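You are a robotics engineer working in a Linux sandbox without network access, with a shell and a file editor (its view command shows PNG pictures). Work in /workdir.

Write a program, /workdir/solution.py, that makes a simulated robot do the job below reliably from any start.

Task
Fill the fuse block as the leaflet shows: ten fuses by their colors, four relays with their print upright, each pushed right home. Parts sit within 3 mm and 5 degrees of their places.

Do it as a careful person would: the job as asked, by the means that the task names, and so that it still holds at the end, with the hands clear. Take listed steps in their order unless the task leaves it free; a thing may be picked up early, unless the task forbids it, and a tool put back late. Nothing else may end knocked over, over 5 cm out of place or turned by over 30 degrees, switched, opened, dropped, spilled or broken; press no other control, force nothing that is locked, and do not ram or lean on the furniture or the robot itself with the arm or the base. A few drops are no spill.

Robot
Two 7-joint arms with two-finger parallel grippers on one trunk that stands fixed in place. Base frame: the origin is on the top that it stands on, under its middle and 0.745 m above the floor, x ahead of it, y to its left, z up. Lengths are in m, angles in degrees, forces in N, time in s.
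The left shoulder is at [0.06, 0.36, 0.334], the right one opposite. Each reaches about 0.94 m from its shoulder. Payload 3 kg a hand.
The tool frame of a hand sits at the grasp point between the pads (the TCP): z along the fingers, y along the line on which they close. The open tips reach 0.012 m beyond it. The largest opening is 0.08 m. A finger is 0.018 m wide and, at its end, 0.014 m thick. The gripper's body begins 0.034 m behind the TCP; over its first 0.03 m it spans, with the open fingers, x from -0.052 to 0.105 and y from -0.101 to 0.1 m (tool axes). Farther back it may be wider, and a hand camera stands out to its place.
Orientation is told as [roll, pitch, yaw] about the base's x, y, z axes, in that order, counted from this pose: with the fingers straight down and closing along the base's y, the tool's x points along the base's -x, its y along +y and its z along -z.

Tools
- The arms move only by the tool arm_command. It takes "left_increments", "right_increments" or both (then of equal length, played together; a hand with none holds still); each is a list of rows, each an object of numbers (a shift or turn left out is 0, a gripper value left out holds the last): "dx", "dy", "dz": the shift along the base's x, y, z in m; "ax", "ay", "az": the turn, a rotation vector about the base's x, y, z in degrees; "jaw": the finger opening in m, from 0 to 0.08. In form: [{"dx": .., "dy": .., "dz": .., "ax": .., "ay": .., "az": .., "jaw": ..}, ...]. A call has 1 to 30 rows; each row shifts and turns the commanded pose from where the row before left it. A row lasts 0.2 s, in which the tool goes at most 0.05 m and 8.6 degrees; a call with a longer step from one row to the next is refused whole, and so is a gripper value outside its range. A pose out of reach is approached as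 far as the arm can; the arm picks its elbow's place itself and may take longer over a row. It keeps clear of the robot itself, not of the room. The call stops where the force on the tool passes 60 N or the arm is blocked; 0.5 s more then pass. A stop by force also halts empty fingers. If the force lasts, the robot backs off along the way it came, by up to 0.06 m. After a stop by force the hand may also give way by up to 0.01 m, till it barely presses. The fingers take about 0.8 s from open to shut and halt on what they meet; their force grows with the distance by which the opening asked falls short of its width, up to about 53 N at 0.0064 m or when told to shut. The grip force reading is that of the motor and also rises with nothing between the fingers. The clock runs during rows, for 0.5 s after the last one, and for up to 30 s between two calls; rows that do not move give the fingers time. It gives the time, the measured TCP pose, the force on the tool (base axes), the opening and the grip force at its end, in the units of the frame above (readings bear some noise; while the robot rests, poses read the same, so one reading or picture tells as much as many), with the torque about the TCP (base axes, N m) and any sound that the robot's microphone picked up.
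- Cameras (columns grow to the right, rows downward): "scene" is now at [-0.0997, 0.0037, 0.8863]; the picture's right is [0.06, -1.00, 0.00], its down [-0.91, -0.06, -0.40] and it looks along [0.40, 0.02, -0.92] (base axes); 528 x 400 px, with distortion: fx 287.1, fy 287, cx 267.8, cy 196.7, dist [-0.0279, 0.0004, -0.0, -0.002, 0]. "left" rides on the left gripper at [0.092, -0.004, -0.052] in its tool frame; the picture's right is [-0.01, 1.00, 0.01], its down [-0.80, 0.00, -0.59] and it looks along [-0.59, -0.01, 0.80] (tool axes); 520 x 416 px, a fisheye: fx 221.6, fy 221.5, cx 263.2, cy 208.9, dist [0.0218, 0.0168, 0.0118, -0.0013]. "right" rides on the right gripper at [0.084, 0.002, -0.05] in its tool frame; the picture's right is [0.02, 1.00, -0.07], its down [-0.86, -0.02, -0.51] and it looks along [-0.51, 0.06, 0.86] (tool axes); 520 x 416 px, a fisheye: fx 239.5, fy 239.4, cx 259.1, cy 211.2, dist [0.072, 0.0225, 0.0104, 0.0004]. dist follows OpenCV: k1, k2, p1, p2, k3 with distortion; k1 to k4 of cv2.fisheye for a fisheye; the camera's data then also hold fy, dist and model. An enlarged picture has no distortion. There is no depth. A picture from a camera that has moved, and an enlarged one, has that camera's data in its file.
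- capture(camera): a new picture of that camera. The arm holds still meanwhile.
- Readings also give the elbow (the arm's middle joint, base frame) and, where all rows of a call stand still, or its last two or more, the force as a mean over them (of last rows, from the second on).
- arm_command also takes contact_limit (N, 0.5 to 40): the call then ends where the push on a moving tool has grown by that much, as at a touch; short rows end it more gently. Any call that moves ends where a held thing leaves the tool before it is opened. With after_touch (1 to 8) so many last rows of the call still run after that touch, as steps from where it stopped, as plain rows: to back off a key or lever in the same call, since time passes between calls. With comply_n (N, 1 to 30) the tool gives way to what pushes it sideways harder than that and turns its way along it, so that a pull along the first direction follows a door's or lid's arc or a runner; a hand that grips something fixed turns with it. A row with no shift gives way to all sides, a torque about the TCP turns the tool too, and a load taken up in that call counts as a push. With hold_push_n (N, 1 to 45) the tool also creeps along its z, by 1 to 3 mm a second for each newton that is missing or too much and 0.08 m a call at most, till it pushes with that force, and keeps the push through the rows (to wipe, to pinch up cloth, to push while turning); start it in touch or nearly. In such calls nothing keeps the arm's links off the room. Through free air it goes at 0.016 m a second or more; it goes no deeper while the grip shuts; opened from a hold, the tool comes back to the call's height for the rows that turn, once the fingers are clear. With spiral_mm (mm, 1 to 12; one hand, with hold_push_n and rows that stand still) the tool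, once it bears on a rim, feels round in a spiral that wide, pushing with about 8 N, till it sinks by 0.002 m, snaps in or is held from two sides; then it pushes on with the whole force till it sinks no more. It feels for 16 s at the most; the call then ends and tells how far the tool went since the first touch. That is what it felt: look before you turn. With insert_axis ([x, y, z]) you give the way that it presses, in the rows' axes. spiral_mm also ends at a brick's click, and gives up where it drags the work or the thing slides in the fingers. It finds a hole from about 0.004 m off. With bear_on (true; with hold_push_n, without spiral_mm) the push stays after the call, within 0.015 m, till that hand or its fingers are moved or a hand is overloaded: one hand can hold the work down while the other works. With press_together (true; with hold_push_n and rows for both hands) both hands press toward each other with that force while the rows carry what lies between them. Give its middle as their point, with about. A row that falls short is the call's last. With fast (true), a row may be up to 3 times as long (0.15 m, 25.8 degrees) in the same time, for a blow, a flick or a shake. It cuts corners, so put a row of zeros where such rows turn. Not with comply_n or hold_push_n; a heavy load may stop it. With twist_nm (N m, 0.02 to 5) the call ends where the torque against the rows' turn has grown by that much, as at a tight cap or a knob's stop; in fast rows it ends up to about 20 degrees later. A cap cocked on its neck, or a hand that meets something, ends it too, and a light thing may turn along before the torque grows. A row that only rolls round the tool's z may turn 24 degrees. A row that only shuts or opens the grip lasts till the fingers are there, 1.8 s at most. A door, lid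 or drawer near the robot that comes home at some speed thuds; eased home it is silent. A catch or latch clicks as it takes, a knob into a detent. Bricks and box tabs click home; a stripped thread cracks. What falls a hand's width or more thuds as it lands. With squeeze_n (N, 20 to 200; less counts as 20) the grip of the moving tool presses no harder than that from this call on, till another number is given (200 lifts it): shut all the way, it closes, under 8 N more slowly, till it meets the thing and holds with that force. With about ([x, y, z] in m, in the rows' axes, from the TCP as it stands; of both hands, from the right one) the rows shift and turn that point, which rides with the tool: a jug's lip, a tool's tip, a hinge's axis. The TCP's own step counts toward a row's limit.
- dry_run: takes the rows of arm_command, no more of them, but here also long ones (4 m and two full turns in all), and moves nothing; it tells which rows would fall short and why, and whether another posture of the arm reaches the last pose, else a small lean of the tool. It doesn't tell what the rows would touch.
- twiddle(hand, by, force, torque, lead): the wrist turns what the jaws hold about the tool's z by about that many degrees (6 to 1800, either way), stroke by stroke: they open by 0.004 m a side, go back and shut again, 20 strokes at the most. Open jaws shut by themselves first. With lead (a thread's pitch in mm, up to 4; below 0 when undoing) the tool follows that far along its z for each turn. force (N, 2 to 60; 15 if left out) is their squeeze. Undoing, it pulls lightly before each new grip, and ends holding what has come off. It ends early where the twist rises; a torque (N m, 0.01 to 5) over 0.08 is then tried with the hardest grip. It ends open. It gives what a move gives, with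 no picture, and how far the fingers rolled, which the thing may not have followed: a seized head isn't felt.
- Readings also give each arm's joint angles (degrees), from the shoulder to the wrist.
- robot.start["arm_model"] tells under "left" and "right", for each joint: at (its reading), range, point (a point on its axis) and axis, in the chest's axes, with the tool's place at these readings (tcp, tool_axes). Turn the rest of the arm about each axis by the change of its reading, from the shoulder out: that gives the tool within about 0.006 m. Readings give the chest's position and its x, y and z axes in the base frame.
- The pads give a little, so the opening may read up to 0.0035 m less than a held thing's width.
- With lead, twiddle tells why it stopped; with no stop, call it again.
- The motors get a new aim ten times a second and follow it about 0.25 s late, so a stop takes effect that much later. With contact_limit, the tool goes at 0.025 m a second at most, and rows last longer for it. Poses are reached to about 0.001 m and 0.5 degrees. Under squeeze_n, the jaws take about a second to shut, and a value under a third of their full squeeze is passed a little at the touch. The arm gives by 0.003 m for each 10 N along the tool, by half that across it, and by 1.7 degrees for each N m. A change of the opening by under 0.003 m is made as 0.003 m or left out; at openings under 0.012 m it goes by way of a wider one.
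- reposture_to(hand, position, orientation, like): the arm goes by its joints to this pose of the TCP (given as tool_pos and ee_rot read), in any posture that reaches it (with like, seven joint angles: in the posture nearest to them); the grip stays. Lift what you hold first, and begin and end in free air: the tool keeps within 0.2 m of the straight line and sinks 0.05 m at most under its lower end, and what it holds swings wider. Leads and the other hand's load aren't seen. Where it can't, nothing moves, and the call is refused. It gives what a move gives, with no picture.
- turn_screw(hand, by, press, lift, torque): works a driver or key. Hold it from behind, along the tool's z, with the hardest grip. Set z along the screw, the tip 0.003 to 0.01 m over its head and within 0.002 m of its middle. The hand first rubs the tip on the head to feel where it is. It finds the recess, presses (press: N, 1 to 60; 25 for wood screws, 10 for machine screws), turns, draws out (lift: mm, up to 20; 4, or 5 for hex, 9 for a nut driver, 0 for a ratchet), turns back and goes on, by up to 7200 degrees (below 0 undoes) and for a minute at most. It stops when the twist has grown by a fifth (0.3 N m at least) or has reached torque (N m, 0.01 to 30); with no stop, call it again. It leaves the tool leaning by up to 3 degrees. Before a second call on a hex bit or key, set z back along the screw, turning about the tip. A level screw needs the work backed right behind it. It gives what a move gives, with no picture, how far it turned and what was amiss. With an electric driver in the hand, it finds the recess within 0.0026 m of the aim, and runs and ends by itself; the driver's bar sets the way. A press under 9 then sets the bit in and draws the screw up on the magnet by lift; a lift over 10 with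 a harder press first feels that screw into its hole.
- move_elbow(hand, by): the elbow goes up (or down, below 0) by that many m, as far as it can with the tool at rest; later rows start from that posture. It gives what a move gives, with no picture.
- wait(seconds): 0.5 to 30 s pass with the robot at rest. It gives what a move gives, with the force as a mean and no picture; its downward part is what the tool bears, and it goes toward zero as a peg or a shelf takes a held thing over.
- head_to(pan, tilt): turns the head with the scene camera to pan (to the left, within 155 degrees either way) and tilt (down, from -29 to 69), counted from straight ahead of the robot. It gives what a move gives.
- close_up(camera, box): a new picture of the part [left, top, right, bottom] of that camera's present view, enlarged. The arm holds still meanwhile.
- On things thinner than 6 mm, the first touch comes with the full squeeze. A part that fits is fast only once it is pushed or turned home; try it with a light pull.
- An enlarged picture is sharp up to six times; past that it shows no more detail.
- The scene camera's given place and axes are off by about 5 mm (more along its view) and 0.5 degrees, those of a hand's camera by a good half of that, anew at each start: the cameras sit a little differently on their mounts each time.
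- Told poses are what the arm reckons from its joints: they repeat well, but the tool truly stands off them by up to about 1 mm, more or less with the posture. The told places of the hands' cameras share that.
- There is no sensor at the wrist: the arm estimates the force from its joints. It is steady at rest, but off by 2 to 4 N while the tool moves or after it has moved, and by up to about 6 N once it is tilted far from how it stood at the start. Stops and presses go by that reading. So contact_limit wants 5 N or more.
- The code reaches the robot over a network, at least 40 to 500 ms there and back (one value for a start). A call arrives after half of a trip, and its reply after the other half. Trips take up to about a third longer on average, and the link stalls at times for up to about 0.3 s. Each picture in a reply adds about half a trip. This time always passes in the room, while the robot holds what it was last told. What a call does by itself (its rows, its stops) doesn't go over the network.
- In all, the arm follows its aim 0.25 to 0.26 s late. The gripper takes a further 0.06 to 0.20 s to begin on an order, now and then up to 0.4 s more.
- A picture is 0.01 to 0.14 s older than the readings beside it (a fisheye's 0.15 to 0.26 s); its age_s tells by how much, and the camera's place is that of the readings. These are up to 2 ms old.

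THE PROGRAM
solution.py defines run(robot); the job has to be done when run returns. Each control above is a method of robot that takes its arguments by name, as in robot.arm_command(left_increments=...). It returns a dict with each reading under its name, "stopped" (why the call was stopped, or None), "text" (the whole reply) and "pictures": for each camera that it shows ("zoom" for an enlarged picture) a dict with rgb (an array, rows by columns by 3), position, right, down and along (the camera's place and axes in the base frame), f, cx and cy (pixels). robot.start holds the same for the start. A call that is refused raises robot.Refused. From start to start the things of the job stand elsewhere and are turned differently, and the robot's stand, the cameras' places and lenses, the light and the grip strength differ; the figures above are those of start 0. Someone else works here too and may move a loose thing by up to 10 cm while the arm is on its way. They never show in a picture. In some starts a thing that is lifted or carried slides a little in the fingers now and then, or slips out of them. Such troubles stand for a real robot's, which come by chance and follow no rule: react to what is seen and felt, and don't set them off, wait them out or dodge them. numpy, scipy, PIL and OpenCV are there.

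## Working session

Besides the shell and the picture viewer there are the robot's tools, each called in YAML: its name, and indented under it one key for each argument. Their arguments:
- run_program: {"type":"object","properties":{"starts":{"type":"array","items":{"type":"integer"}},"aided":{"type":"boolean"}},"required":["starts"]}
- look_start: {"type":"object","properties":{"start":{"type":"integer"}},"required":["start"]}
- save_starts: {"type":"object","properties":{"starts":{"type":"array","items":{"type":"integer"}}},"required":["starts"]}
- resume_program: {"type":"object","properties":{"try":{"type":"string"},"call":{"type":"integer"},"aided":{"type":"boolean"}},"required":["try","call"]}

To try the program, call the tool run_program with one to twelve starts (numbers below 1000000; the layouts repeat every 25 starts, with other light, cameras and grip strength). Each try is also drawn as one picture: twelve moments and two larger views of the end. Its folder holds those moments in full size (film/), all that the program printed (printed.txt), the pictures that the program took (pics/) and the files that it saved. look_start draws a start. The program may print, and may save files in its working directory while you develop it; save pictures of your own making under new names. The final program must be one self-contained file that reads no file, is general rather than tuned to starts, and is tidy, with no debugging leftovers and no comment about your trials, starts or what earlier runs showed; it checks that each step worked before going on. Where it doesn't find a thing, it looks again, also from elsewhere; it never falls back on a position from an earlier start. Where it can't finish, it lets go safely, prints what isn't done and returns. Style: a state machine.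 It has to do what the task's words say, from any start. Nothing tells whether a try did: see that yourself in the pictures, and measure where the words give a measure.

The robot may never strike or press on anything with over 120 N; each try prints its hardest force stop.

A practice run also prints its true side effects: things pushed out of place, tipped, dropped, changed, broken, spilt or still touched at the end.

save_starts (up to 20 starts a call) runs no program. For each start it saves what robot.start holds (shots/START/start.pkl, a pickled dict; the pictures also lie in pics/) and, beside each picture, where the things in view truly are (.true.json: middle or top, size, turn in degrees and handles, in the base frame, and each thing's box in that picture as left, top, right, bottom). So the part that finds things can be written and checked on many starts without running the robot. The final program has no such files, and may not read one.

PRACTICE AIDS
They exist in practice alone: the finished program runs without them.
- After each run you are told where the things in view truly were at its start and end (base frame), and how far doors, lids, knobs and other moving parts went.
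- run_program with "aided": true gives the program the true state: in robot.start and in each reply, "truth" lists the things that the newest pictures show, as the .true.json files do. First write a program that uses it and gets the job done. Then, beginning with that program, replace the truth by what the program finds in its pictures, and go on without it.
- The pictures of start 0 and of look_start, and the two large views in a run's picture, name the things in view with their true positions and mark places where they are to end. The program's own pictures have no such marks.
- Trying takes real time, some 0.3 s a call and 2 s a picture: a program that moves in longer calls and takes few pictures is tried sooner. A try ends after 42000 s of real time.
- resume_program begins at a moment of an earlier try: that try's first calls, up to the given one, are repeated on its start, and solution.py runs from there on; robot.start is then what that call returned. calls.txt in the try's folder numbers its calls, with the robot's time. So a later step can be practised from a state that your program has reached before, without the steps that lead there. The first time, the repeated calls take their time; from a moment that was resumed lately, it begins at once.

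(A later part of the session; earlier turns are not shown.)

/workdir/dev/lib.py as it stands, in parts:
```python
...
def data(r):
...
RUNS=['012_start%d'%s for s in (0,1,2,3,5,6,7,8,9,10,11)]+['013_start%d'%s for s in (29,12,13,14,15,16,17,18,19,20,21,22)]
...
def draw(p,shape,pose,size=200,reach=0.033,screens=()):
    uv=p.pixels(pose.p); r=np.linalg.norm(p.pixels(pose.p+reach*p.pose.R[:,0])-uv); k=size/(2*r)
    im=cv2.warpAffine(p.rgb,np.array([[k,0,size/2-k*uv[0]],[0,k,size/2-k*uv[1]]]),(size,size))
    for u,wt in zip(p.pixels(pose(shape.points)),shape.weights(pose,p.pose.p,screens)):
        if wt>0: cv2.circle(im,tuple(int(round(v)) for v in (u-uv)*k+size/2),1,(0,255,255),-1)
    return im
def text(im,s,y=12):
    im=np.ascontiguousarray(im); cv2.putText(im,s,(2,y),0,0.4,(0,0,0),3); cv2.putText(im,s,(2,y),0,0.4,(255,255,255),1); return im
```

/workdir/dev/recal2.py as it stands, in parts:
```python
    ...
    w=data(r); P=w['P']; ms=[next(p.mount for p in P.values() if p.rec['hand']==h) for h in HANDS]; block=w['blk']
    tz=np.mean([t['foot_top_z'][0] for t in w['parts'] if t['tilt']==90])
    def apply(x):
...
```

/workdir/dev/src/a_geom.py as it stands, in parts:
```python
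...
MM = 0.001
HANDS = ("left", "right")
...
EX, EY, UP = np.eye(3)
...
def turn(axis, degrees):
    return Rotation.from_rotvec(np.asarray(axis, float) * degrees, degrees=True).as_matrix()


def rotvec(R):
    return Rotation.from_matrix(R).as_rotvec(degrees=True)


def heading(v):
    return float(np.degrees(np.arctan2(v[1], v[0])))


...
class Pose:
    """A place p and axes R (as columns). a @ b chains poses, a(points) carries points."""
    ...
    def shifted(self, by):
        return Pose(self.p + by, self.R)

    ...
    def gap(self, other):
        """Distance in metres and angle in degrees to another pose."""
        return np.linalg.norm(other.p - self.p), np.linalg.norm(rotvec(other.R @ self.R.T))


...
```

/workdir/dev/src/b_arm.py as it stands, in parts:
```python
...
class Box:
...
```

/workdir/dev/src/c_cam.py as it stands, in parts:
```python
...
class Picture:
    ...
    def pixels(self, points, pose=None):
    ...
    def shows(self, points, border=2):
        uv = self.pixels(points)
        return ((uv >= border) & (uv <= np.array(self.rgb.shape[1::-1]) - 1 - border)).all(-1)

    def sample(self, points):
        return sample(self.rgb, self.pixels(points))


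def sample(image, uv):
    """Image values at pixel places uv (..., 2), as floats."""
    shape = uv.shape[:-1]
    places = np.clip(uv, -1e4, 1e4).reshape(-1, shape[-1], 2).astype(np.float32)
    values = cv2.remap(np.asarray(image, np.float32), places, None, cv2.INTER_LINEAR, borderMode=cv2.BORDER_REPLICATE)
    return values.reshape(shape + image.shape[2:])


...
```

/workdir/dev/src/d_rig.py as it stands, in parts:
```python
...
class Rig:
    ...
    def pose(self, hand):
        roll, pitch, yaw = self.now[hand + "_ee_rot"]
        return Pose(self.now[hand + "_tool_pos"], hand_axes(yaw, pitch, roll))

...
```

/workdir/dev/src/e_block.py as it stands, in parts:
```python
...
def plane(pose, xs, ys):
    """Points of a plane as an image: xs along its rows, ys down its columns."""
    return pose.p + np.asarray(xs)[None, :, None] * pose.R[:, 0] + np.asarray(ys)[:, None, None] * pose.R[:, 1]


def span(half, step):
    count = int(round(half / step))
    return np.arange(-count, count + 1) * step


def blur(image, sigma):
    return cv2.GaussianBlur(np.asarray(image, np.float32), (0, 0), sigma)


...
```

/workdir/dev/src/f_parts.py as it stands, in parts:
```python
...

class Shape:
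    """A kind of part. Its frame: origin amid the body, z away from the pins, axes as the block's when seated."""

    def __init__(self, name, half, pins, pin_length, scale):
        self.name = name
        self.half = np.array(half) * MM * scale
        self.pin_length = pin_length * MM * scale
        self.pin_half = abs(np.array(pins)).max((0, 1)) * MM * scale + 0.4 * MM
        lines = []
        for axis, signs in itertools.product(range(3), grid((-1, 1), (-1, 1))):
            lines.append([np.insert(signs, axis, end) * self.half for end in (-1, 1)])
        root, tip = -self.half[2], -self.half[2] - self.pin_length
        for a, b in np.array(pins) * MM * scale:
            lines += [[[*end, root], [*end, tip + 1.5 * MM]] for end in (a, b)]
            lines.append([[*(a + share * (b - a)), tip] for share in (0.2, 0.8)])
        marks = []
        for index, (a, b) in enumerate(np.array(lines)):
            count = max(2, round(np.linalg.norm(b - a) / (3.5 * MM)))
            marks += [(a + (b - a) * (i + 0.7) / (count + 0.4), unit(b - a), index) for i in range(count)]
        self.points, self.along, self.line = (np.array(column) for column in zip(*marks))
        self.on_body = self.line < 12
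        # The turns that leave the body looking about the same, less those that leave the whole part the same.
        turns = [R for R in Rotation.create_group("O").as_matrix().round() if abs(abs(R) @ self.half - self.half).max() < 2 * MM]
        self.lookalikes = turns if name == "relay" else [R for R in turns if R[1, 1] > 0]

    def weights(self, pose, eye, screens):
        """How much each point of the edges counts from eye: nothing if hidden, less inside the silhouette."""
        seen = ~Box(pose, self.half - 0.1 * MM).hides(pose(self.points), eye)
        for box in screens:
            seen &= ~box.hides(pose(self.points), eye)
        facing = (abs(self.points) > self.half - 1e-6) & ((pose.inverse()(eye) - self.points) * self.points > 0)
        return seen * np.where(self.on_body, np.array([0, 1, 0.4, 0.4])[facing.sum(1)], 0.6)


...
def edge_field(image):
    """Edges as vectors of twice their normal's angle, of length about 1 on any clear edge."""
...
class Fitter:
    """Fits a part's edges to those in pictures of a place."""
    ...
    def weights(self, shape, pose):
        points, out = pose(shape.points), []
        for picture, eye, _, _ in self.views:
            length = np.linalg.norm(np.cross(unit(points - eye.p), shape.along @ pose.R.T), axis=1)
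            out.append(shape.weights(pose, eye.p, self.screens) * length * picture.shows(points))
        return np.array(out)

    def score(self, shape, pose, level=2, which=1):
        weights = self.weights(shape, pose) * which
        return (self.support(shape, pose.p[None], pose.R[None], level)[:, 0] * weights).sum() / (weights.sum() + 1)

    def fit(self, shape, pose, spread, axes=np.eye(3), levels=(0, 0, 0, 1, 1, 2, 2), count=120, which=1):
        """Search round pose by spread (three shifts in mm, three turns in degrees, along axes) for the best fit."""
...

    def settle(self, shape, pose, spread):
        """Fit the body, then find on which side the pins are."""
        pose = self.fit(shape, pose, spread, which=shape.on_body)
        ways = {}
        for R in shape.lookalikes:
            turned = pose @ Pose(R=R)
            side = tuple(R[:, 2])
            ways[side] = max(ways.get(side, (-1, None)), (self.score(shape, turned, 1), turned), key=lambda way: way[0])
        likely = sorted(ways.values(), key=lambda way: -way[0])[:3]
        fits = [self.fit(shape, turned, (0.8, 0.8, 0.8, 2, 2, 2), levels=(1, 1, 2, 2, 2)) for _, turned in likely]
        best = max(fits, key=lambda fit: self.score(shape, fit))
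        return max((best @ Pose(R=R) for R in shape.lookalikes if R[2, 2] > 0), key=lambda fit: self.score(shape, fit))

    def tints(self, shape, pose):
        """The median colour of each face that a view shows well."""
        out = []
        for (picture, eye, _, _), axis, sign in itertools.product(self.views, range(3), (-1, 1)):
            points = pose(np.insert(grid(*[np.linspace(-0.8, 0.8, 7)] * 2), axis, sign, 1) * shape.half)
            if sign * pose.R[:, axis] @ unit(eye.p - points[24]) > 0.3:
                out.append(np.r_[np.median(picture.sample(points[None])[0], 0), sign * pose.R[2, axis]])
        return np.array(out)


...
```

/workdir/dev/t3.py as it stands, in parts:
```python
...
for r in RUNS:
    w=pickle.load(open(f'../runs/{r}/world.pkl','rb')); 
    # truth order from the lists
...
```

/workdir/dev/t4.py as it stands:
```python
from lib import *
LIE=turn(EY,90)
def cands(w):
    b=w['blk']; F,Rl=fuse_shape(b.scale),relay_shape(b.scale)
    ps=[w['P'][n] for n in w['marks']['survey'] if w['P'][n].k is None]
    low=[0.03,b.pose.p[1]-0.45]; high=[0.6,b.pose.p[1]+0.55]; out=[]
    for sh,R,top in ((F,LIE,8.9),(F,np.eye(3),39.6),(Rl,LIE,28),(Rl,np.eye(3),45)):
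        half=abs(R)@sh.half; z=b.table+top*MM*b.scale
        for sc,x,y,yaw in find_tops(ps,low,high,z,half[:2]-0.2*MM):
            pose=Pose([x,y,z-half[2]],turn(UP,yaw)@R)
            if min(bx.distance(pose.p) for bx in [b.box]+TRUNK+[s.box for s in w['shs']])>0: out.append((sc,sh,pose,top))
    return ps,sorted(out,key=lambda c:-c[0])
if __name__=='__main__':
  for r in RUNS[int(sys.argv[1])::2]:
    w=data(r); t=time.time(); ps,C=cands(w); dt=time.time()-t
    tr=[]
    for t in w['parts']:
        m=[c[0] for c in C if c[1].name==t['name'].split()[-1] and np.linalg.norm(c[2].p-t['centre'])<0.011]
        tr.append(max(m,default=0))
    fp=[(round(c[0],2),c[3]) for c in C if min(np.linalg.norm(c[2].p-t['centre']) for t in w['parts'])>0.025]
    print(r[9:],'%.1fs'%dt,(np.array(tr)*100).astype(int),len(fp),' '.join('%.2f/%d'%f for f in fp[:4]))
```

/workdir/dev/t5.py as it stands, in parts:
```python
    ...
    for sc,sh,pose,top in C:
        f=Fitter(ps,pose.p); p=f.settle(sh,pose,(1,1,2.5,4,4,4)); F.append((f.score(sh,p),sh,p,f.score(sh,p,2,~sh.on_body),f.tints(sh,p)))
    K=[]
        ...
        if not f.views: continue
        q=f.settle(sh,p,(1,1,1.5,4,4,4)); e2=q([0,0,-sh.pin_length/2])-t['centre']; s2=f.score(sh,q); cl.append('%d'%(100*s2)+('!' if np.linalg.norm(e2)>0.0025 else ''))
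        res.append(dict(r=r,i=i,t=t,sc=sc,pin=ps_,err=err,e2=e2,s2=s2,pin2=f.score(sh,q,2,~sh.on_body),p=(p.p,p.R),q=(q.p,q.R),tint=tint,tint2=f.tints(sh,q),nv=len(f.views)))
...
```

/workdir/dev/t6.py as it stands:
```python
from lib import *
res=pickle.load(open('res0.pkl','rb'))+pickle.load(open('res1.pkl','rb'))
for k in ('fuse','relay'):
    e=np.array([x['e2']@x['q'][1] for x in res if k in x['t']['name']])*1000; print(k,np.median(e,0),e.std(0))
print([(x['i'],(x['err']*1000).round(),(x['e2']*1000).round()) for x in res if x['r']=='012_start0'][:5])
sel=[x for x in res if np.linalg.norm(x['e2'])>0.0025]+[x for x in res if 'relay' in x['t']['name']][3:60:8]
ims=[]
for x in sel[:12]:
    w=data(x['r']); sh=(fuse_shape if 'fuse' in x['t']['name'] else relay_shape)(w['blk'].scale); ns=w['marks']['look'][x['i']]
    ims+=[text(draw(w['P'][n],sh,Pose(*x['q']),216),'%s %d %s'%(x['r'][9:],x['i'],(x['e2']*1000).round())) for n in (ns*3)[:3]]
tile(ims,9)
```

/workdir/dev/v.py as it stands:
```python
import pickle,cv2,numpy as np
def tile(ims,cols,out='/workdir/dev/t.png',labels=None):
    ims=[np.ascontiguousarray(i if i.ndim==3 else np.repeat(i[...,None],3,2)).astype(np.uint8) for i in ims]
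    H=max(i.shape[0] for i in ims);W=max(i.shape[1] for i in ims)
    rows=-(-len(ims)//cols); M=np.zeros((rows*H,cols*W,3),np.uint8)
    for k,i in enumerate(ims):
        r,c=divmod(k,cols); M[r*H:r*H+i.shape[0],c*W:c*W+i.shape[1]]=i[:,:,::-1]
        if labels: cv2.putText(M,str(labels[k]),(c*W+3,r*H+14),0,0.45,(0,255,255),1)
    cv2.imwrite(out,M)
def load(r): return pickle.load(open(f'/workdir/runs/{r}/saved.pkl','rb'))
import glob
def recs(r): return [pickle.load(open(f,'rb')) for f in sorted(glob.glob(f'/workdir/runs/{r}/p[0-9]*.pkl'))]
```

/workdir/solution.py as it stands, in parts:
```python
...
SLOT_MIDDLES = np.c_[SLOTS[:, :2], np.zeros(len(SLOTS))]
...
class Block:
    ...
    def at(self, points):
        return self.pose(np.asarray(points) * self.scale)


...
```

View /workdir/dev/t.png

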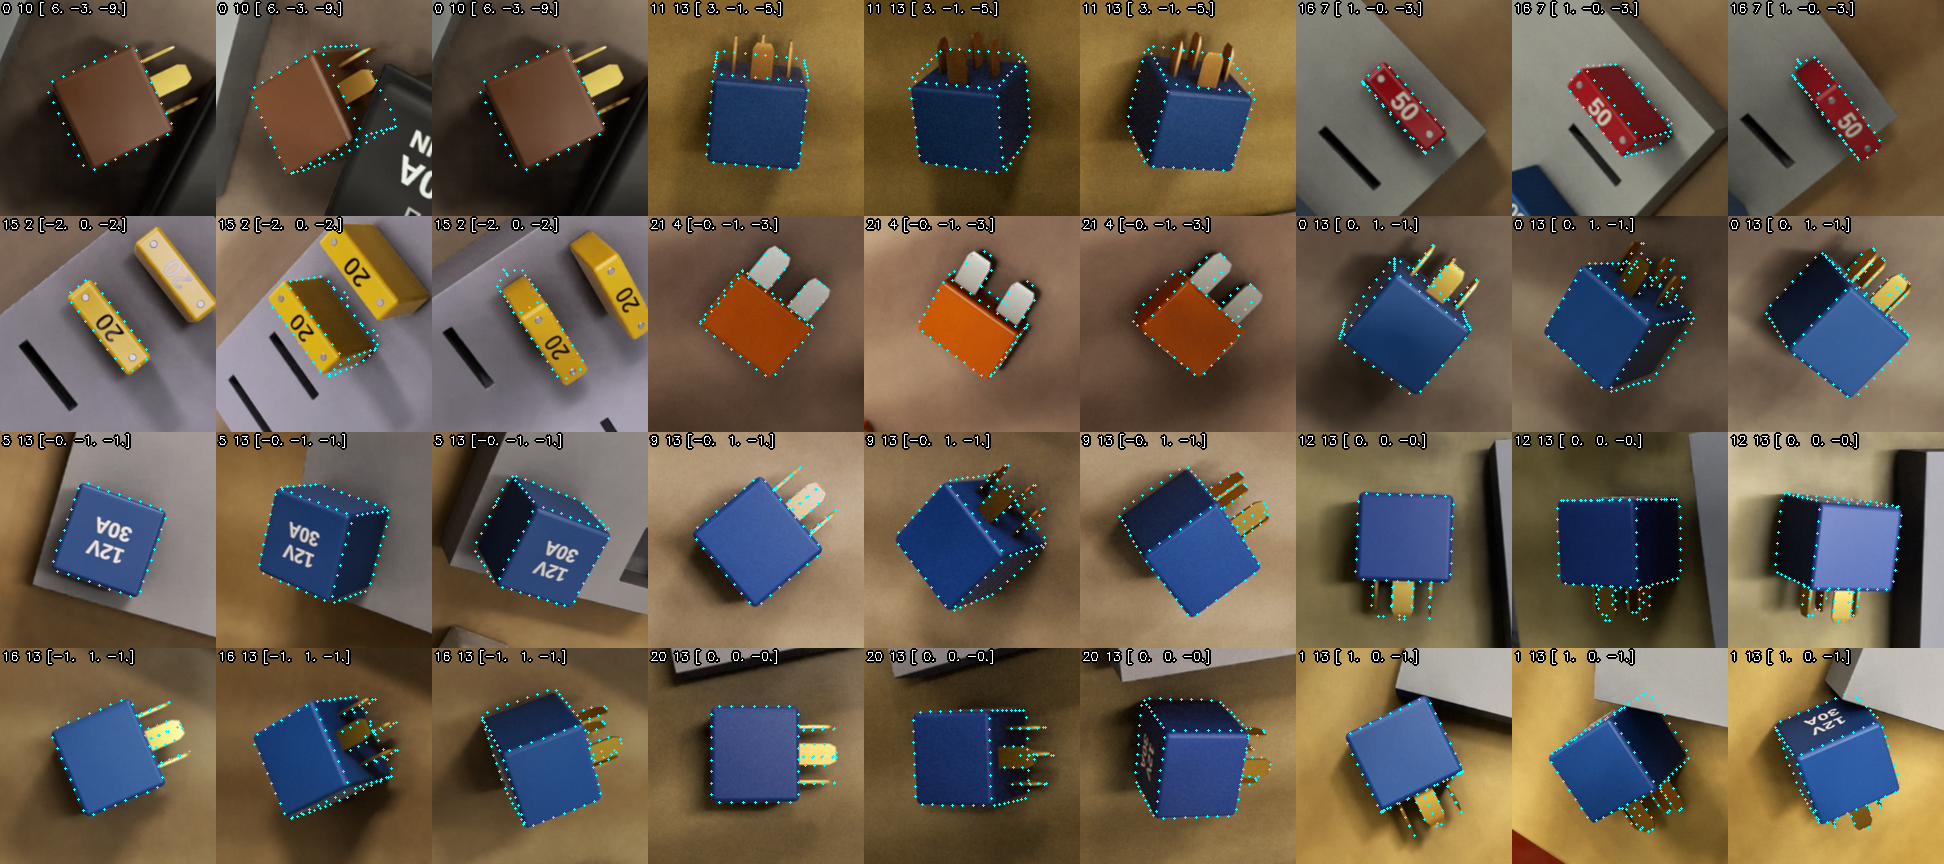

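```bash
cd /workdir/dev; python3 - <<'E'
s=open('src/f_parts.py').read()
a=s.index('    def settle('); b=s.index('    def tints(')
s=s[:a]+'''    def settle(self, shape, pose, table):
        """Fit a part that rests about at pose: level unless it clearly leans, its pins on the side where they show."""
        def merit(fit):
            sunk = table - fit(shape.points)[:, 2].min()
            return (self.score(shape, fit) - 0.2) * self.weights(shape, fit).sum() * (1 if sunk < 5 * MM else 0.5)

        def best_way(body, spread):
            ways = [max((body @ Pose(R=R) for R in turns), key=merit) for turns in shape.lookalikes]
            return max((self.fit(shape, way, spread, levels=(1, 1, 2, 2), count=64) for way in ways), key=merit)

        level = self.fit(shape, levelled(pose), (1.2, 1.2, 1.5, 0, 0, 4), count=80, which=shape.on_body)
        level = best_way(level, (0.7, 0.7, 0.7, 0, 0, 1))
        tips = [pose] + [Pose(level.p + 2 * MM * UP, turn(axis, 14) @ level.R) for axis in np.vstack([level.R.T, -level.R.T])
                         if abs(axis[2]) < 0.5]
        leaning = max((self.fit(shape, tip, (1.2, 1.2, 1.5, 7, 7, 3), which=shape.on_body) for tip in tips),
                      key=lambda fit: self.score(shape, fit, which=shape.on_body))
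        if leaning.gap(levelled(leaning))[1] > 4:
            leaning = self.fit(shape, best_way(leaning, (0.7, 0.7, 0.7, 2, 2, 1)), (0.4, 0.4, 0.5, 2, 2, 1), levels=(1, 2, 2, 2))
            if leaning.gap(levelled(leaning))[1] > 4 and merit(leaning) > 1.15 * merit(level):
                return leaning
        return level

'''+s[b:]
s=s.replace('''        self.lookalikes = turns if name == "relay" else [R for R in turns if R[1, 1] > 0]
''','''        self.lookalikes = [[R for R in turns if (R[:, 2] == side).all()] for side in np.unique([R[:, 2] for R in turns], axis=0)]
''').replace("less those that leave the whole part the same.","grouped by the side on which they leave the pins.").replace('.as_matrix().round() if','.as_matrix().round() + 0.0 if')
s=s.replace("lines.append([np.insert(signs, axis, end) * self.half for end in (-1, 1)])","lines.append([np.insert(signs, axis, end) * (self.half - BEVEL) for end in (-1, 1)])")
s=s.replace("Box(pose, self.half - 0.1 * MM)","Box(pose, self.half - 1.2 * BEVEL)").replace("> self.half - 1e-6)","> self.half - 1.1 * BEVEL)")
s=s.replace('''class Shape:''','''BEVEL = 0.25 * MM


def levelled(pose):
    """The pose with its most upright axis set plumb."""
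    axis = pose.R[:, abs(pose.R[2]).argmax()]
    return Pose(pose.p, Rotation.align_vectors(UP, axis * np.sign(axis[2]))[0].as_matrix() @ pose.R)


class Shape:''')
open('src/f_parts.py','w').write(s)
s=open('t5.py').read()
s=s.replace("(1,1,2.5,4,4,4))","w['blk'].table)").replace("(1,1,1.5,4,4,4))","w['blk'].table)")
s=s.replace("cl.append('%d'%(100*s2)+","tl=np.degrees(np.arccos(q.R[2,2].clip(-1,1))); cl.append('%d'%(100*s2)+('T%d/%d'%(tl,t['tilt']) if abs(tl-t['tilt'])>3 or t['tilt']%90 not in (0,1,2,88,89) else '')+")
open('t5.py','w').write(s)
E
export OMP_NUM_THREADS=1 OPENBLAS_NUM_THREADS=1; python3 t5.py 0 > o1 & python3 t5.py 1 > o2; wait; cat o1 o2; python3 t6.py
```

```text
0 7.4s 24 MISS 64! 56! 57! 53 51! MISS 53 60! 58 45 57! 45 47 | 61 65 60 62 62 64 59 69 53 63 48 59 | 6 55 53 40
2 9.1s 36 66 66 66 62 60 61 63 60! 59 57 45 49 42 78 | 78 71 78 74 72 74 81 72 80 77 64 51 51 83 | 8 44 44 41
5 9.4s 34 61 59 68 57 51 61 58 57 68 67 41 49 52 69 | 77 74 79 70 64 65 61 74 72 75 65 65 60 80 | 7 42 41 40
7 7.3s 31 65 57 62 61 62 54 68 62 62 64 46 64 49 57 | 73 77 72 75 74 71 81 73 73 74 51 53 52 63 | 4 39 39 36
9 6.8s 24 60 70! 72! 54 67 67 70 62 66 70 54 47 49 54 | 80 81 78 62 67 71 77 67 65 70 55 54 49 62 | 5 40 36 35
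11 6.1s 25 76 70 64! 58 52 60 61 54 65 68 55 52 55 53 | 86 82 86 65 70 73 60 74 82 79 56 47 49 61 | 5 43 43 42
12 6.4s 20 53 71 65 59 51 61 60 62 52 56 49 45 43 50 | 82 80 72 71 69 68 66 71 75 74 54 45 51 66 | 3 35 32 24
14 5.2s 21 71 70 79 66 65 53 55 58 69 64 52 47 47 55 | 82 75 78 72 71 71 73 66 76 69 59 58 56 64 | 2 31 26
16 4.8s 19 63 62 72 61 53 66 59 62 61 63 43 52 51 56 | 78 72 81 70 71 83 74 75 72 77 61 56 54 62 | 1 32
18 6.9s 26 68 68 62 56 65 58 65 60 58 62 67 52 58 56 | 72 78 72 67 70 68 78 73 67 73 72 58 56 64 | 4 44 39 36
20 9.7s 28 65! 59 71 59 62 64 61 66 60 57 46 52 55! 51 | 79 72 78 62 59 67 73 65 69 58 55 51 53 66 | 5 42 40 39
22 7.7s 30 60 59 58 59 61 57 57 58 61 63 41 53 46 57 | 75 70 68 73 76 74 71 64 66 62 62 45 55 70 | 7 38 38 38
1 6.7s 24 58 63 71 55 60 64 63 61 58 59 53 56 49 57 | 74 65 73 67 68 66 65 65 68 69 61 58 54 64 | 3 31 30 29
3 6.9s 24 59 66 60 64 55 60 74 65 62! 56 56 47 51 54 | 77 80 80 66 71 74 80 75 75 79 65 60 59 69 | 5 40 40 39
6 7.6s 25 67 71 77 68 62 70 57 57! 56 51 45 47 65 60 | 66 76 78 60 67 79 70 69 69 63 53 59 62 62 | 3 45 42 41
8 6.5s 27 59 72 55 62 60 61 64 55 49 57 42! 52 47 59 | 75 80 74 64 59 64 67 70 71 67 43 58 50 68 | 4 37 35 28
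10 6.1s 22 64 72 73 58 50 68 66 60 63 55 66 47 49 55 | 83 83 84 78 68 75 73 69 73 56! 67 55 53 63 | 4 41 36 35
29 9.4s 33 64 60 60 57 60 62 65 68 64 61 46 71 50 53 | 77 76 71 79 79 71 71 70 75 77 65 70 58 69 | 7 46 39 38
13 6.8s 27 55 65 72 58 64 57 62 59 61 67 45 54 52 56 | 69 69 77 68 71 70 65 71 57 76 62 54 55 65 | 6 39 39 38
15 8.1s 29 61 76 75 45 48! 70! 65 55 61 47 51 47 50 53 | 70 81 74 66 65 73 72 61 62 64 56 47 48 61 | 9 37 35 34
17 10.3s 32 66 66 76 65 62 66 68! 66 70 67 51 45 48 68 | 74 68 80 66 71 69 72 68 62 68 59 53 53 72 | 8 40 38 38
19 8.1s 25 63 69! 71 60 56 74 67 62 67 55 41 55 51 58 | 74 83 84 65 56 85 77 76 81 74 62 55 57 62 | 4 46 41 40
21 9.7s 33 65 75 56 60 66 67 60 67 57 43 60 46 66 58 | 69 84 77 58 66 76 70 65 73 68 63 49 72 70 | 6 39 38 34
fuse [-0.0913 -0.0283 -0.2784] [0.7036 0.4734 0.5927]
relay [ 0.1143 -0.1166 -0.2768] [0.492  0.4973 0.5384]
[(1, array([-1.,  1., -9.]), array([-0.,  1., -1.])), (2, array([-2., -0., -8.]), array([ 0.,  1., -2.])), (3, array([-1.,  0., -6.]), array([-0.,  0., -1.])), (4, array([ 0.,  0., -3.]), array([ 1.,  1., -2.])), (5, array([-1.,  1., -7.]), array([-0.,  0., -1.]))]
```

```bash
cd /workdir/dev; cat > t6.py <<'E'
from lib import *
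res=pickle.load(open('res0.pkl','rb'))+pickle.load(open('res1.pkl','rb'))
def lean(q): return Pose(*q).gap(levelled(Pose(*q)))[1]
tz={r:np.median([x['t']['foot_top_z'][0] for x in res if x['r']==r and x['t']['tilt']==90]) for r in RUNS}
sel=[x for x in res if np.linalg.norm(x['e2'])>0.0025 or lean(x['q'])>1 or (x['t']['tilt']>45 and x['t']['foot_top_z'][1]-tz[x['r']]>x['t']['size'][1]+0.0025)]
ims=[]
for x in sel[:12]:
    w=data(x['r']); sh=(fuse_shape if 'fuse' in x['t']['name'] else relay_shape)(w['blk'].scale); ns=w['marks']['look'][x['i']]
    print(x['r'],x['t'],lean(x['q']),lean(x['p']))
    ims+=[text(draw(w['P'][n],sh,Pose(*x['q']),216),'%s %d %s'%(x['r'][9:],x['i'],(x['e2']*1000).round())) for n in (ns*3)[:3]]
tile(ims,9)
w=data('012_start0')
for n,sl,px in w['seen']:
    p=w['P'][n]; print(n,p.rec['hand'],len(sl),((p.pixels(w['blk'].at(SLOT_MIDDLES[sl]))-px)/p.f*250).mean(0),p.mount.error.p,rotvec(p.mount.error.R))
print([ (r[9:],np.median([x['err'][2]*1000 for x in res if x['r']==r]).round(1)) for r in RUNS].__str__().replace('np.float64',''))
E
python3 t6.py
```

```text
013_start20 {'name': 'maxi fuse', 'centre': [0.416, -0.085, -0.002], 'size': [0.029, 0.009, 0.033], 'yaw': 33.0, 'tilt': 90, 'foot_top_z': [-0.01, 0.005], 'colour': 'blue'} 12.921898850363258 0.0
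012_start10 {'name': 'maxi fuse', 'centre': [0.369, 0.062, -0.005], 'size': [0.027, 0.008, 0.032], 'yaw': 70.0, 'tilt': 90, 'foot_top_z': [-0.009, -0.001], 'colour': 'blue'} 0.0 0.0
013_start21 {'name': 'cube relay', 'centre': [0.249, -0.169, 0.012], 'size': [0.026, 0.026, 0.035], 'yaw': 98.0, 'tilt': 90, 'foot_top_z': [-0.004, 0.029], 'colour': 'brown'} 18.445383846242358 11.5215482913405
15 right 36 [0.0952 0.1659] [-0.0042 -0.0003  0.0032] [-0.2965  0.0195 -0.2177]
17 right 36 [ 0.0451 -0.2464] [-0.0042 -0.0003  0.0032] [-0.2965  0.0195 -0.2177]
19 right 36 [-0.5673  0.3802] [-0.0042 -0.0003  0.0032] [-0.2965  0.0195 -0.2177]
21 right 35 [ 0.4895 -0.4194] [-0.0042 -0.0003  0.0032] [-0.2965  0.0195 -0.2177]
36 right 36 [0.0012 0.1338] [-0.0042 -0.0003  0.0032] [-0.2965  0.0195 -0.2177]
37 right 36 [-0.0721  0.0061] [-0.0042 -0.0003  0.0032] [-0.2965  0.0195 -0.2177]
41 left 36 [0.178  0.1876] [0.0019 0.0011 0.0053] [ 0.0841 -0.2301  0.0231]
43 left 36 [-0.1743 -0.5385] [0.0019 0.0011 0.0053] [ 0.0841 -0.2301  0.0231]
45 left 36 [ 0.3322 -0.1192] [0.0019 0.0011 0.0053] [ 0.0841 -0.2301  0.0231]
47 left 36 [-0.3509  0.459 ] [0.0019 0.0011 0.0053] [ 0.0841 -0.2301  0.0231]
[('0', (-4.6)), ('1', (-0.8)), ('2', (0.7)), ('3', (-0.1)), ('5', (2.2)), ('6', (0.6)), ('7', (-0.5)), ('8', (-0.7)), ('9', (-1.0)), ('10', (1.0)), ('11', (1.4)), ('29', (1.6)), ('12', (0.6)), ('13', (0.0)), ('14', (-1.3)), ('15', (-0.2)), ('16', (0.6)), ('17', (0.1)), ('18', (0.7)), ('19', (0.1)), ('20', (0.6)), ('21', (-0.8)), ('22', (-0.1))]
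```

View /workdir/dev/t.png

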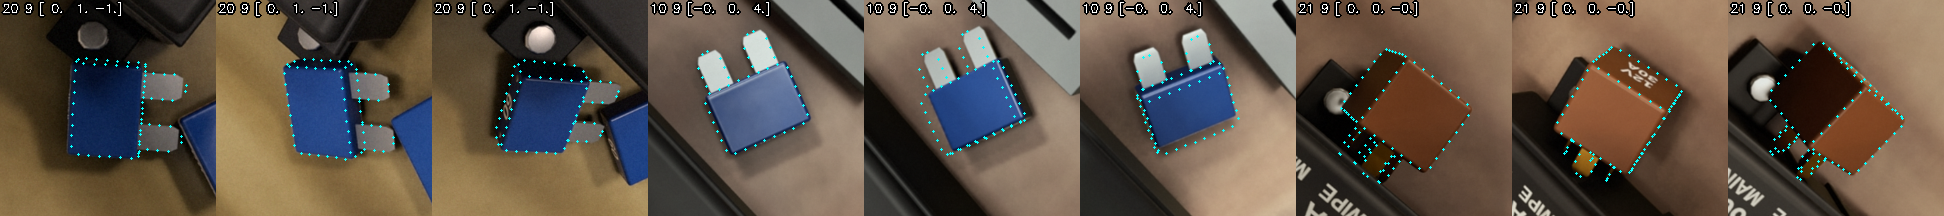

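```bash
cd /workdir/dev; python3 - <<'E'
s=open('src/f_parts.py').read()
s=s.replace('''        level = self.fit(shape, levelled(pose), (1.2, 1.2, 1.5, 0, 0, 4), count=80, which=shape.on_body)
        level = best_way(level, (0.7, 0.7, 0.7, 0, 0, 1))
''','''        level = self.fit(shape, levelled(pose), (1.2, 1.2, 1.5, 0, 0, 4), count=80, which=shape.on_body)
        level = best_way(level, (0.7, 0.7, 0.7, 0, 0, 1))
        afloat = level(shape.points)[:, 2].min() - table
        if abs(afloat) < 12 * MM:
            lying = self.fit(shape, level.shifted(-afloat * UP), (1.5, 1.5, 0.3, 0, 0, 2), count=80, which=shape.on_body)
            level = max(level, best_way(lying, (0.7, 0.7, 0.7, 0, 0, 1)), key=merit)
''')
open('src/f_parts.py','w').write(s)
E
cat > t7.py <<'E'
from lib import *
res=pickle.load(open('res0.pkl','rb'))+pickle.load(open('res1.pkl','rb'))
C=dict(yellow=(230,200,0),green=(0,160,0),orange=(255,120,0),red=(255,0,0),blue=(0,0,255),brown=(110,50,20),white=(150,150,150),wood=(255,0,255))
for key in ('tint','tint2'):
  F={}
  for x in res:
    c=x[key][:,:3]; sat=np.ptp(c,axis=1)/(c.max(1)+15); v=np.stack([c[:,0]-(c[:,1]+c[:,2])/2,(c[:,1]-c[:,2])*0.866],1)/(c.max(1)[:,None]+15)
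    wt=np.where(c.max(1)>252,0.2,1); m=(v*wt[:,None]).sum(0); top=x[key][:,3]>0.6
    F.setdefault(x['t']['colour']+x['t']['name'][4:],[]).append((heading(m),np.median(sat),sat[top].max(),np.median(c[top].max(1))))
  for k,v in F.items(): print(key,k,np.percentile(v,[0,10,90,100],axis=0).T.round(2).tolist())
E
python3 t7.py
```

```text
tint yellow fuse [[39.5, 42.74, 54.94, 62.39], [0.36, 0.52, 0.73, 0.79], [0.46, 0.58, 0.77, 0.81], [176.51, 204.6, 250.02, 254.59]]
tint green fuse [[103.52, 105.89, 127.74, 154.42], [0.21, 0.27, 0.49, 0.53], [0.3, 0.35, 0.58, 0.64], [100.28, 125.22, 185.94, 205.41]]
tint orange fuse [[11.69, 16.03, 27.62, 38.35], [0.19, 0.43, 0.77, 0.82], [0.46, 0.59, 0.82, 0.84], [165.0, 179.19, 237.97, 254.1]]
tint red fuse [[-10.6, -1.07, 10.41, 19.42], [0.23, 0.43, 0.68, 0.76], [0.4, 0.49, 0.76, 0.79], [139.77, 169.98, 225.06, 235.88]]
tint blue fuse [[-148.92, -146.46, -132.02, -128.8], [0.13, 0.3, 0.57, 0.62], [0.31, 0.43, 0.68, 0.73], [109.57, 130.55, 193.03, 201.05]]
tint brown relay [[16.79, 18.86, 28.39, 37.08], [0.31, 0.36, 0.56, 0.58], [0.31, 0.44, 0.55, 0.62], [118.35, 132.39, 163.44, 193.49]]
tint white relay [[-154.89, 4.4, 88.42, 141.13], [0.02, 0.04, 0.12, 0.17], [0.02, 0.04, 0.11, 0.15], [200.09, 209.09, 254.4, 254.91]]
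tint blue relay [[-146.61, -144.53, -135.92, -133.38], [0.37, 0.5, 0.65, 0.67], [0.53, 0.56, 0.67, 0.69], [98.41, 108.64, 163.34, 171.53]]
tint2 yellow fuse [[40.05, 42.5, 52.6, 58.43], [0.58, 0.67, 0.8, 0.83], [0.58, 0.67, 0.82, 0.87], [158.92, 182.32, 236.67, 251.91]]
tint2 green fuse [[101.62, 110.79, 129.72, 141.78], [0.36, 0.41, 0.51, 0.57], [0.43, 0.5, 0.61, 0.65], [77.16, 93.33, 152.5, 160.7]]
tint2 orange fuse [[12.82, 14.44, 24.69, 28.17], [0.61, 0.68, 0.85, 0.88], [0.66, 0.7, 0.89, 0.91], [150.48, 160.51, 221.31, 246.0]]
tint2 red fuse [[-4.36, -1.57, 8.89, 11.25], [0.63, 0.66, 0.78, 0.84], [0.65, 0.7, 0.84, 0.87], [129.48, 139.44, 188.39, 221.67]]
tint2 blue fuse [[-146.36, -142.45, -134.1, -133.44], [0.36, 0.41, 0.64, 0.71], [0.52, 0.59, 0.74, 0.77], [93.64, 107.61, 158.17, 181.16]]
tint2 brown relay [[16.11, 17.62, 27.1, 33.77], [0.34, 0.44, 0.58, 0.63], [0.34, 0.47, 0.58, 0.65], [91.31, 96.84, 139.65, 174.72]]
tint2 white relay [[6.0, 21.69, 69.84, 177.88], [0.03, 0.05, 0.15, 0.16], [0.03, 0.05, 0.14, 0.16], [189.35, 196.48, 236.97, 254.71]]
tint2 blue relay [[-145.26, -144.27, -136.58, -132.78], [0.27, 0.42, 0.57, 0.69], [0.57, 0.61, 0.72, 0.76], [91.62, 110.02, 161.74, 185.56]]
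```

```bash
cd /workdir/dev; cat > t8.py <<'E'
from lib import *
WB={}
for r in RUNS:
    w=data(r); o={'left':[],'right':[]}
    for n,sl,px in w['seen']:
        p=w['P'][n]; c=p.sample(w['blk'].at(plane(Pose(),span(0.108,0.0005),span(0.008,0.0005)-0.025))).reshape(-1,3); c=c[c.max(1)<245].mean(0)
        o[p.rec['hand']].append(c/c.mean())
    for h in HANDS: WB[r,h]=np.mean(o[h],0)
    if r in RUNS[:23:3]: print(r,*[(np.mean(v,0).round(2),np.ptp(v,axis=0).max().round(2).item()) for v in o.values()])
res=pickle.load(open('res0.pkl','rb'))+pickle.load(open('res1.pkl','rb'))
F={}
for x in res:
    h='right' if x['t']['centre'][1]<0 else 'left'
    c0=x['tint2'][:,:3]; c=c0/WB[x['r'],h]; top=x['tint2'][:,3]>0.6
    o=[]
    for g in (1,2.2):
        d=c**g; v=np.stack([d[:,0]-(d[:,1]+d[:,2])/2,(d[:,1]-d[:,2])*0.866],1)/(d.max(1)[:,None]+15**g); wt=np.where(c0.max(1)>252,0.05,1)
        o+=[heading((v*wt[:,None]).sum(0)),heading((v*wt[:,None])[top].sum(0))]
    F.setdefault(x['t']['colour']+x['t']['name'][4:],[]).append(o+[np.linalg.norm(v[top].mean(0))])
for k,v in F.items(): print(k,np.percentile(v,[0,50,100],axis=0).T.round(2).tolist())
E
python3 t8.py
```

```text
012_start0 (array([1.08, 1.01, 0.9 ], dtype=float32), 0.009999999776482582) (array([1.01, 1.02, 0.97], dtype=float32), 0.019999999552965164)
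012_start3 (array([1.  , 1.03, 0.97], dtype=float32), 0.009999999776482582) (array([1.04, 1.02, 0.93], dtype=float32), 0.019999999552965164)
012_start7 (array([1.06, 1.01, 0.94], dtype=float32), 0.0) (array([1.05, 1.01, 0.94], dtype=float32), 0.019999999552965164)
012_start10 (array([1.01, 1.02, 0.97], dtype=float32), 0.0) (array([1.01, 1.03, 0.96], dtype=float32), 0.009999999776482582)
013_start12 (array([1.05, 0.99, 0.97], dtype=float32), 0.0) (array([1.01, 0.99, 1.  ], dtype=float32), 0.009999999776482582)
013_start15 (array([1.02, 0.97, 1.02], dtype=float32), 0.0) (array([1.08, 0.95, 0.97], dtype=float32), 0.009999999776482582)
013_start18 (array([1.04, 1.03, 0.93], dtype=float32), 0.009999999776482582) (array([1.01, 1.03, 0.96], dtype=float32), 0.019999999552965164)
013_start21 (array([1.06, 1.02, 0.93], dtype=float32), 0.009999999776482582) (array([1.06, 1.01, 0.93], dtype=float32), 0.019999999552965164)
yellow fuse [[43.54, 48.13, 56.73], [46.19, 51.5, 59.28], [32.01, 40.76, 55.08], [34.75, 46.44, 58.94], [0.65, 0.83, 0.93]]
green fuse [[112.53, 125.1, 138.48], [123.05, 132.65, 140.3], [108.42, 123.17, 132.2], [121.8, 127.78, 133.73], [0.59, 0.74, 0.84]]
orange fuse [[12.81, 18.55, 26.85], [13.51, 20.72, 29.55], [5.49, 8.14, 14.21], [6.36, 9.68, 16.66], [0.8, 0.89, 0.93]]
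red fuse [[-6.14, 2.37, 11.11], [-6.46, 2.47, 11.42], [-2.78, 0.61, 4.28], [-3.53, 0.7, 4.65], [0.72, 0.92, 0.97]]
blue fuse [[-142.19, -137.39, -132.69], [-143.91, -138.25, -134.29], [-133.14, -129.15, -126.44], [-133.74, -130.34, -127.24], [0.72, 0.81, 0.9]]
brown relay [[18.31, 22.77, 32.09], [18.14, 20.84, 30.65], [10.53, 14.7, 23.01], [11.59, 14.82, 24.39], [0.61, 0.67, 0.8]]
white relay [[1.66, 37.7, 108.57], [-177.68, 26.0, 178.72], [-5.38, 35.13, 108.09], [-177.71, 25.38, 178.64], [0.0, 0.03, 0.11]]
blue relay [[-143.49, -139.58, -133.48], [-143.77, -139.88, -135.09], [-135.9, -131.25, -128.23], [-135.15, -131.06, -127.93], [0.77, 0.83, 0.86]]
```

```bash
cd /workdir/dev
cat > t9.py <<'E'
from lib import *
S={}
for r in RUNS:
    w=pickle.load(open(f'../runs/{r}/world.pkl','rb'))
    for t in w['truth']: S.setdefault(t['name'],[]).append(np.array(t['size'])/w['recal'][2]*1000)
for k,v in S.items(): print(k,len(v),np.mean(v,0).round(1),np.std(v,0).round(1))
def level_edges(pictures,points):
    total, views = np.zeros((*points.shape[:2], 2), np.float32), np.zeros((*points.shape[:2], 1), np.float32); eyes={}
    for picture in pictures:
        rows, cols = np.nonzero(picture.shows(points[::8, ::8]))
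        if len(rows) > 9:
            part = np.s_[max(8 * rows.min() - 8, 0):8 * rows.max() + 8, max(8 * cols.min() - 8, 0):8 * cols.max() + 8]
            done=eyes.setdefault(tuple(picture.pose.p.round(2)),np.zeros(points.shape[:2],bool))
            seen = picture.shows(points[part], 4)&~done[part]; done[part]|=seen; seen=seen[...,None]
            total[part] += edge_field(sample(blur(picture.rgb, 0.6), picture.pixels(points[part]))) * seen
            views[part] += seen
    return total/np.maximum(views,3)
ims=[]
for r in ('012_start7','012_start1','013_start21'):
    w=data(r); b=w['blk']; ps=[w['P'][n] for n in w['marks']['survey'] if w['P'][n].k is None]
    xs=np.arange(0.03,0.6,.0015); ys=b.pose.p[1]+np.arange(-0.45,0.7,.0015); hs=np.arange(0,0.1,0.004); t=time.time()
    V=np.array([np.linalg.norm(blur(level_edges(ps,plane(Pose([0,0,b.table+h]),xs,ys)),0.7),axis=-1) for h in hs]); print(time.time()-t)
    pk=(V>=ndimage.maximum_filter(V,(9,5,5))-0.03)&(V>0.5)
    H=np.where(pk,hs[:,None,None],-1).max(0); H=cv2.dilate(H,np.ones((2,2)))
    im=cv2.applyColorMap((H.clip(0,1)*2550).astype(np.uint8),cv2.COLORMAP_JET)[...,::-1]*(H>=0)[...,None]
    pts=plane(Pose([0,0,b.table+0.02]),xs,ys); o=np.nanmedian([np.where(p.shows(pts)[...,None],p.sample(pts),np.nan) for p in ps],0)
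    ims+=[np.nan_to_num(o).transpose(1,0,2),im.transpose(1,0,2)]
tile(ims,2)
E
python3 t9.py 2>&1 | grep -v -i "warn\|nanmed"
```

```text
maxi fuse 230 [29.2  8.7 34.1] [0.3 0.3 0.3]
cube relay 92 [28.  28.  36.9] [0.3 0.3 0.3]
water outlet 16 [109.3 100.3  49.7] [4.3 3.9 1.9]
leaflet 27 [437.9 200.9 276.7] [25.1 11.5 15.9]
fuse holder 22 [128. 116.  18.] [0.5 0.4 0.3]
outlet nut 23 [17.4 17.4 11.4] [0.8 0.8 0.3]
rusty thermostat 23 [53.6 53.6 51.6] [2.1 2.1 2. ]
new thermostat 19 [53.5 53.5 51.6] [2.2 2.2 2.2]
relay holder 18 [ 95.8 104.   18. ] [0.3 0.4 0.3]
scrap dish 17 [136.  114.3  31.3] [7.8 5.4 1.6]
carrier gasket 6 [108.4  87.7   7.9] [5.4 4.4 0.7]
4.522497653961182
4.374745845794678
4.467524528503418
```

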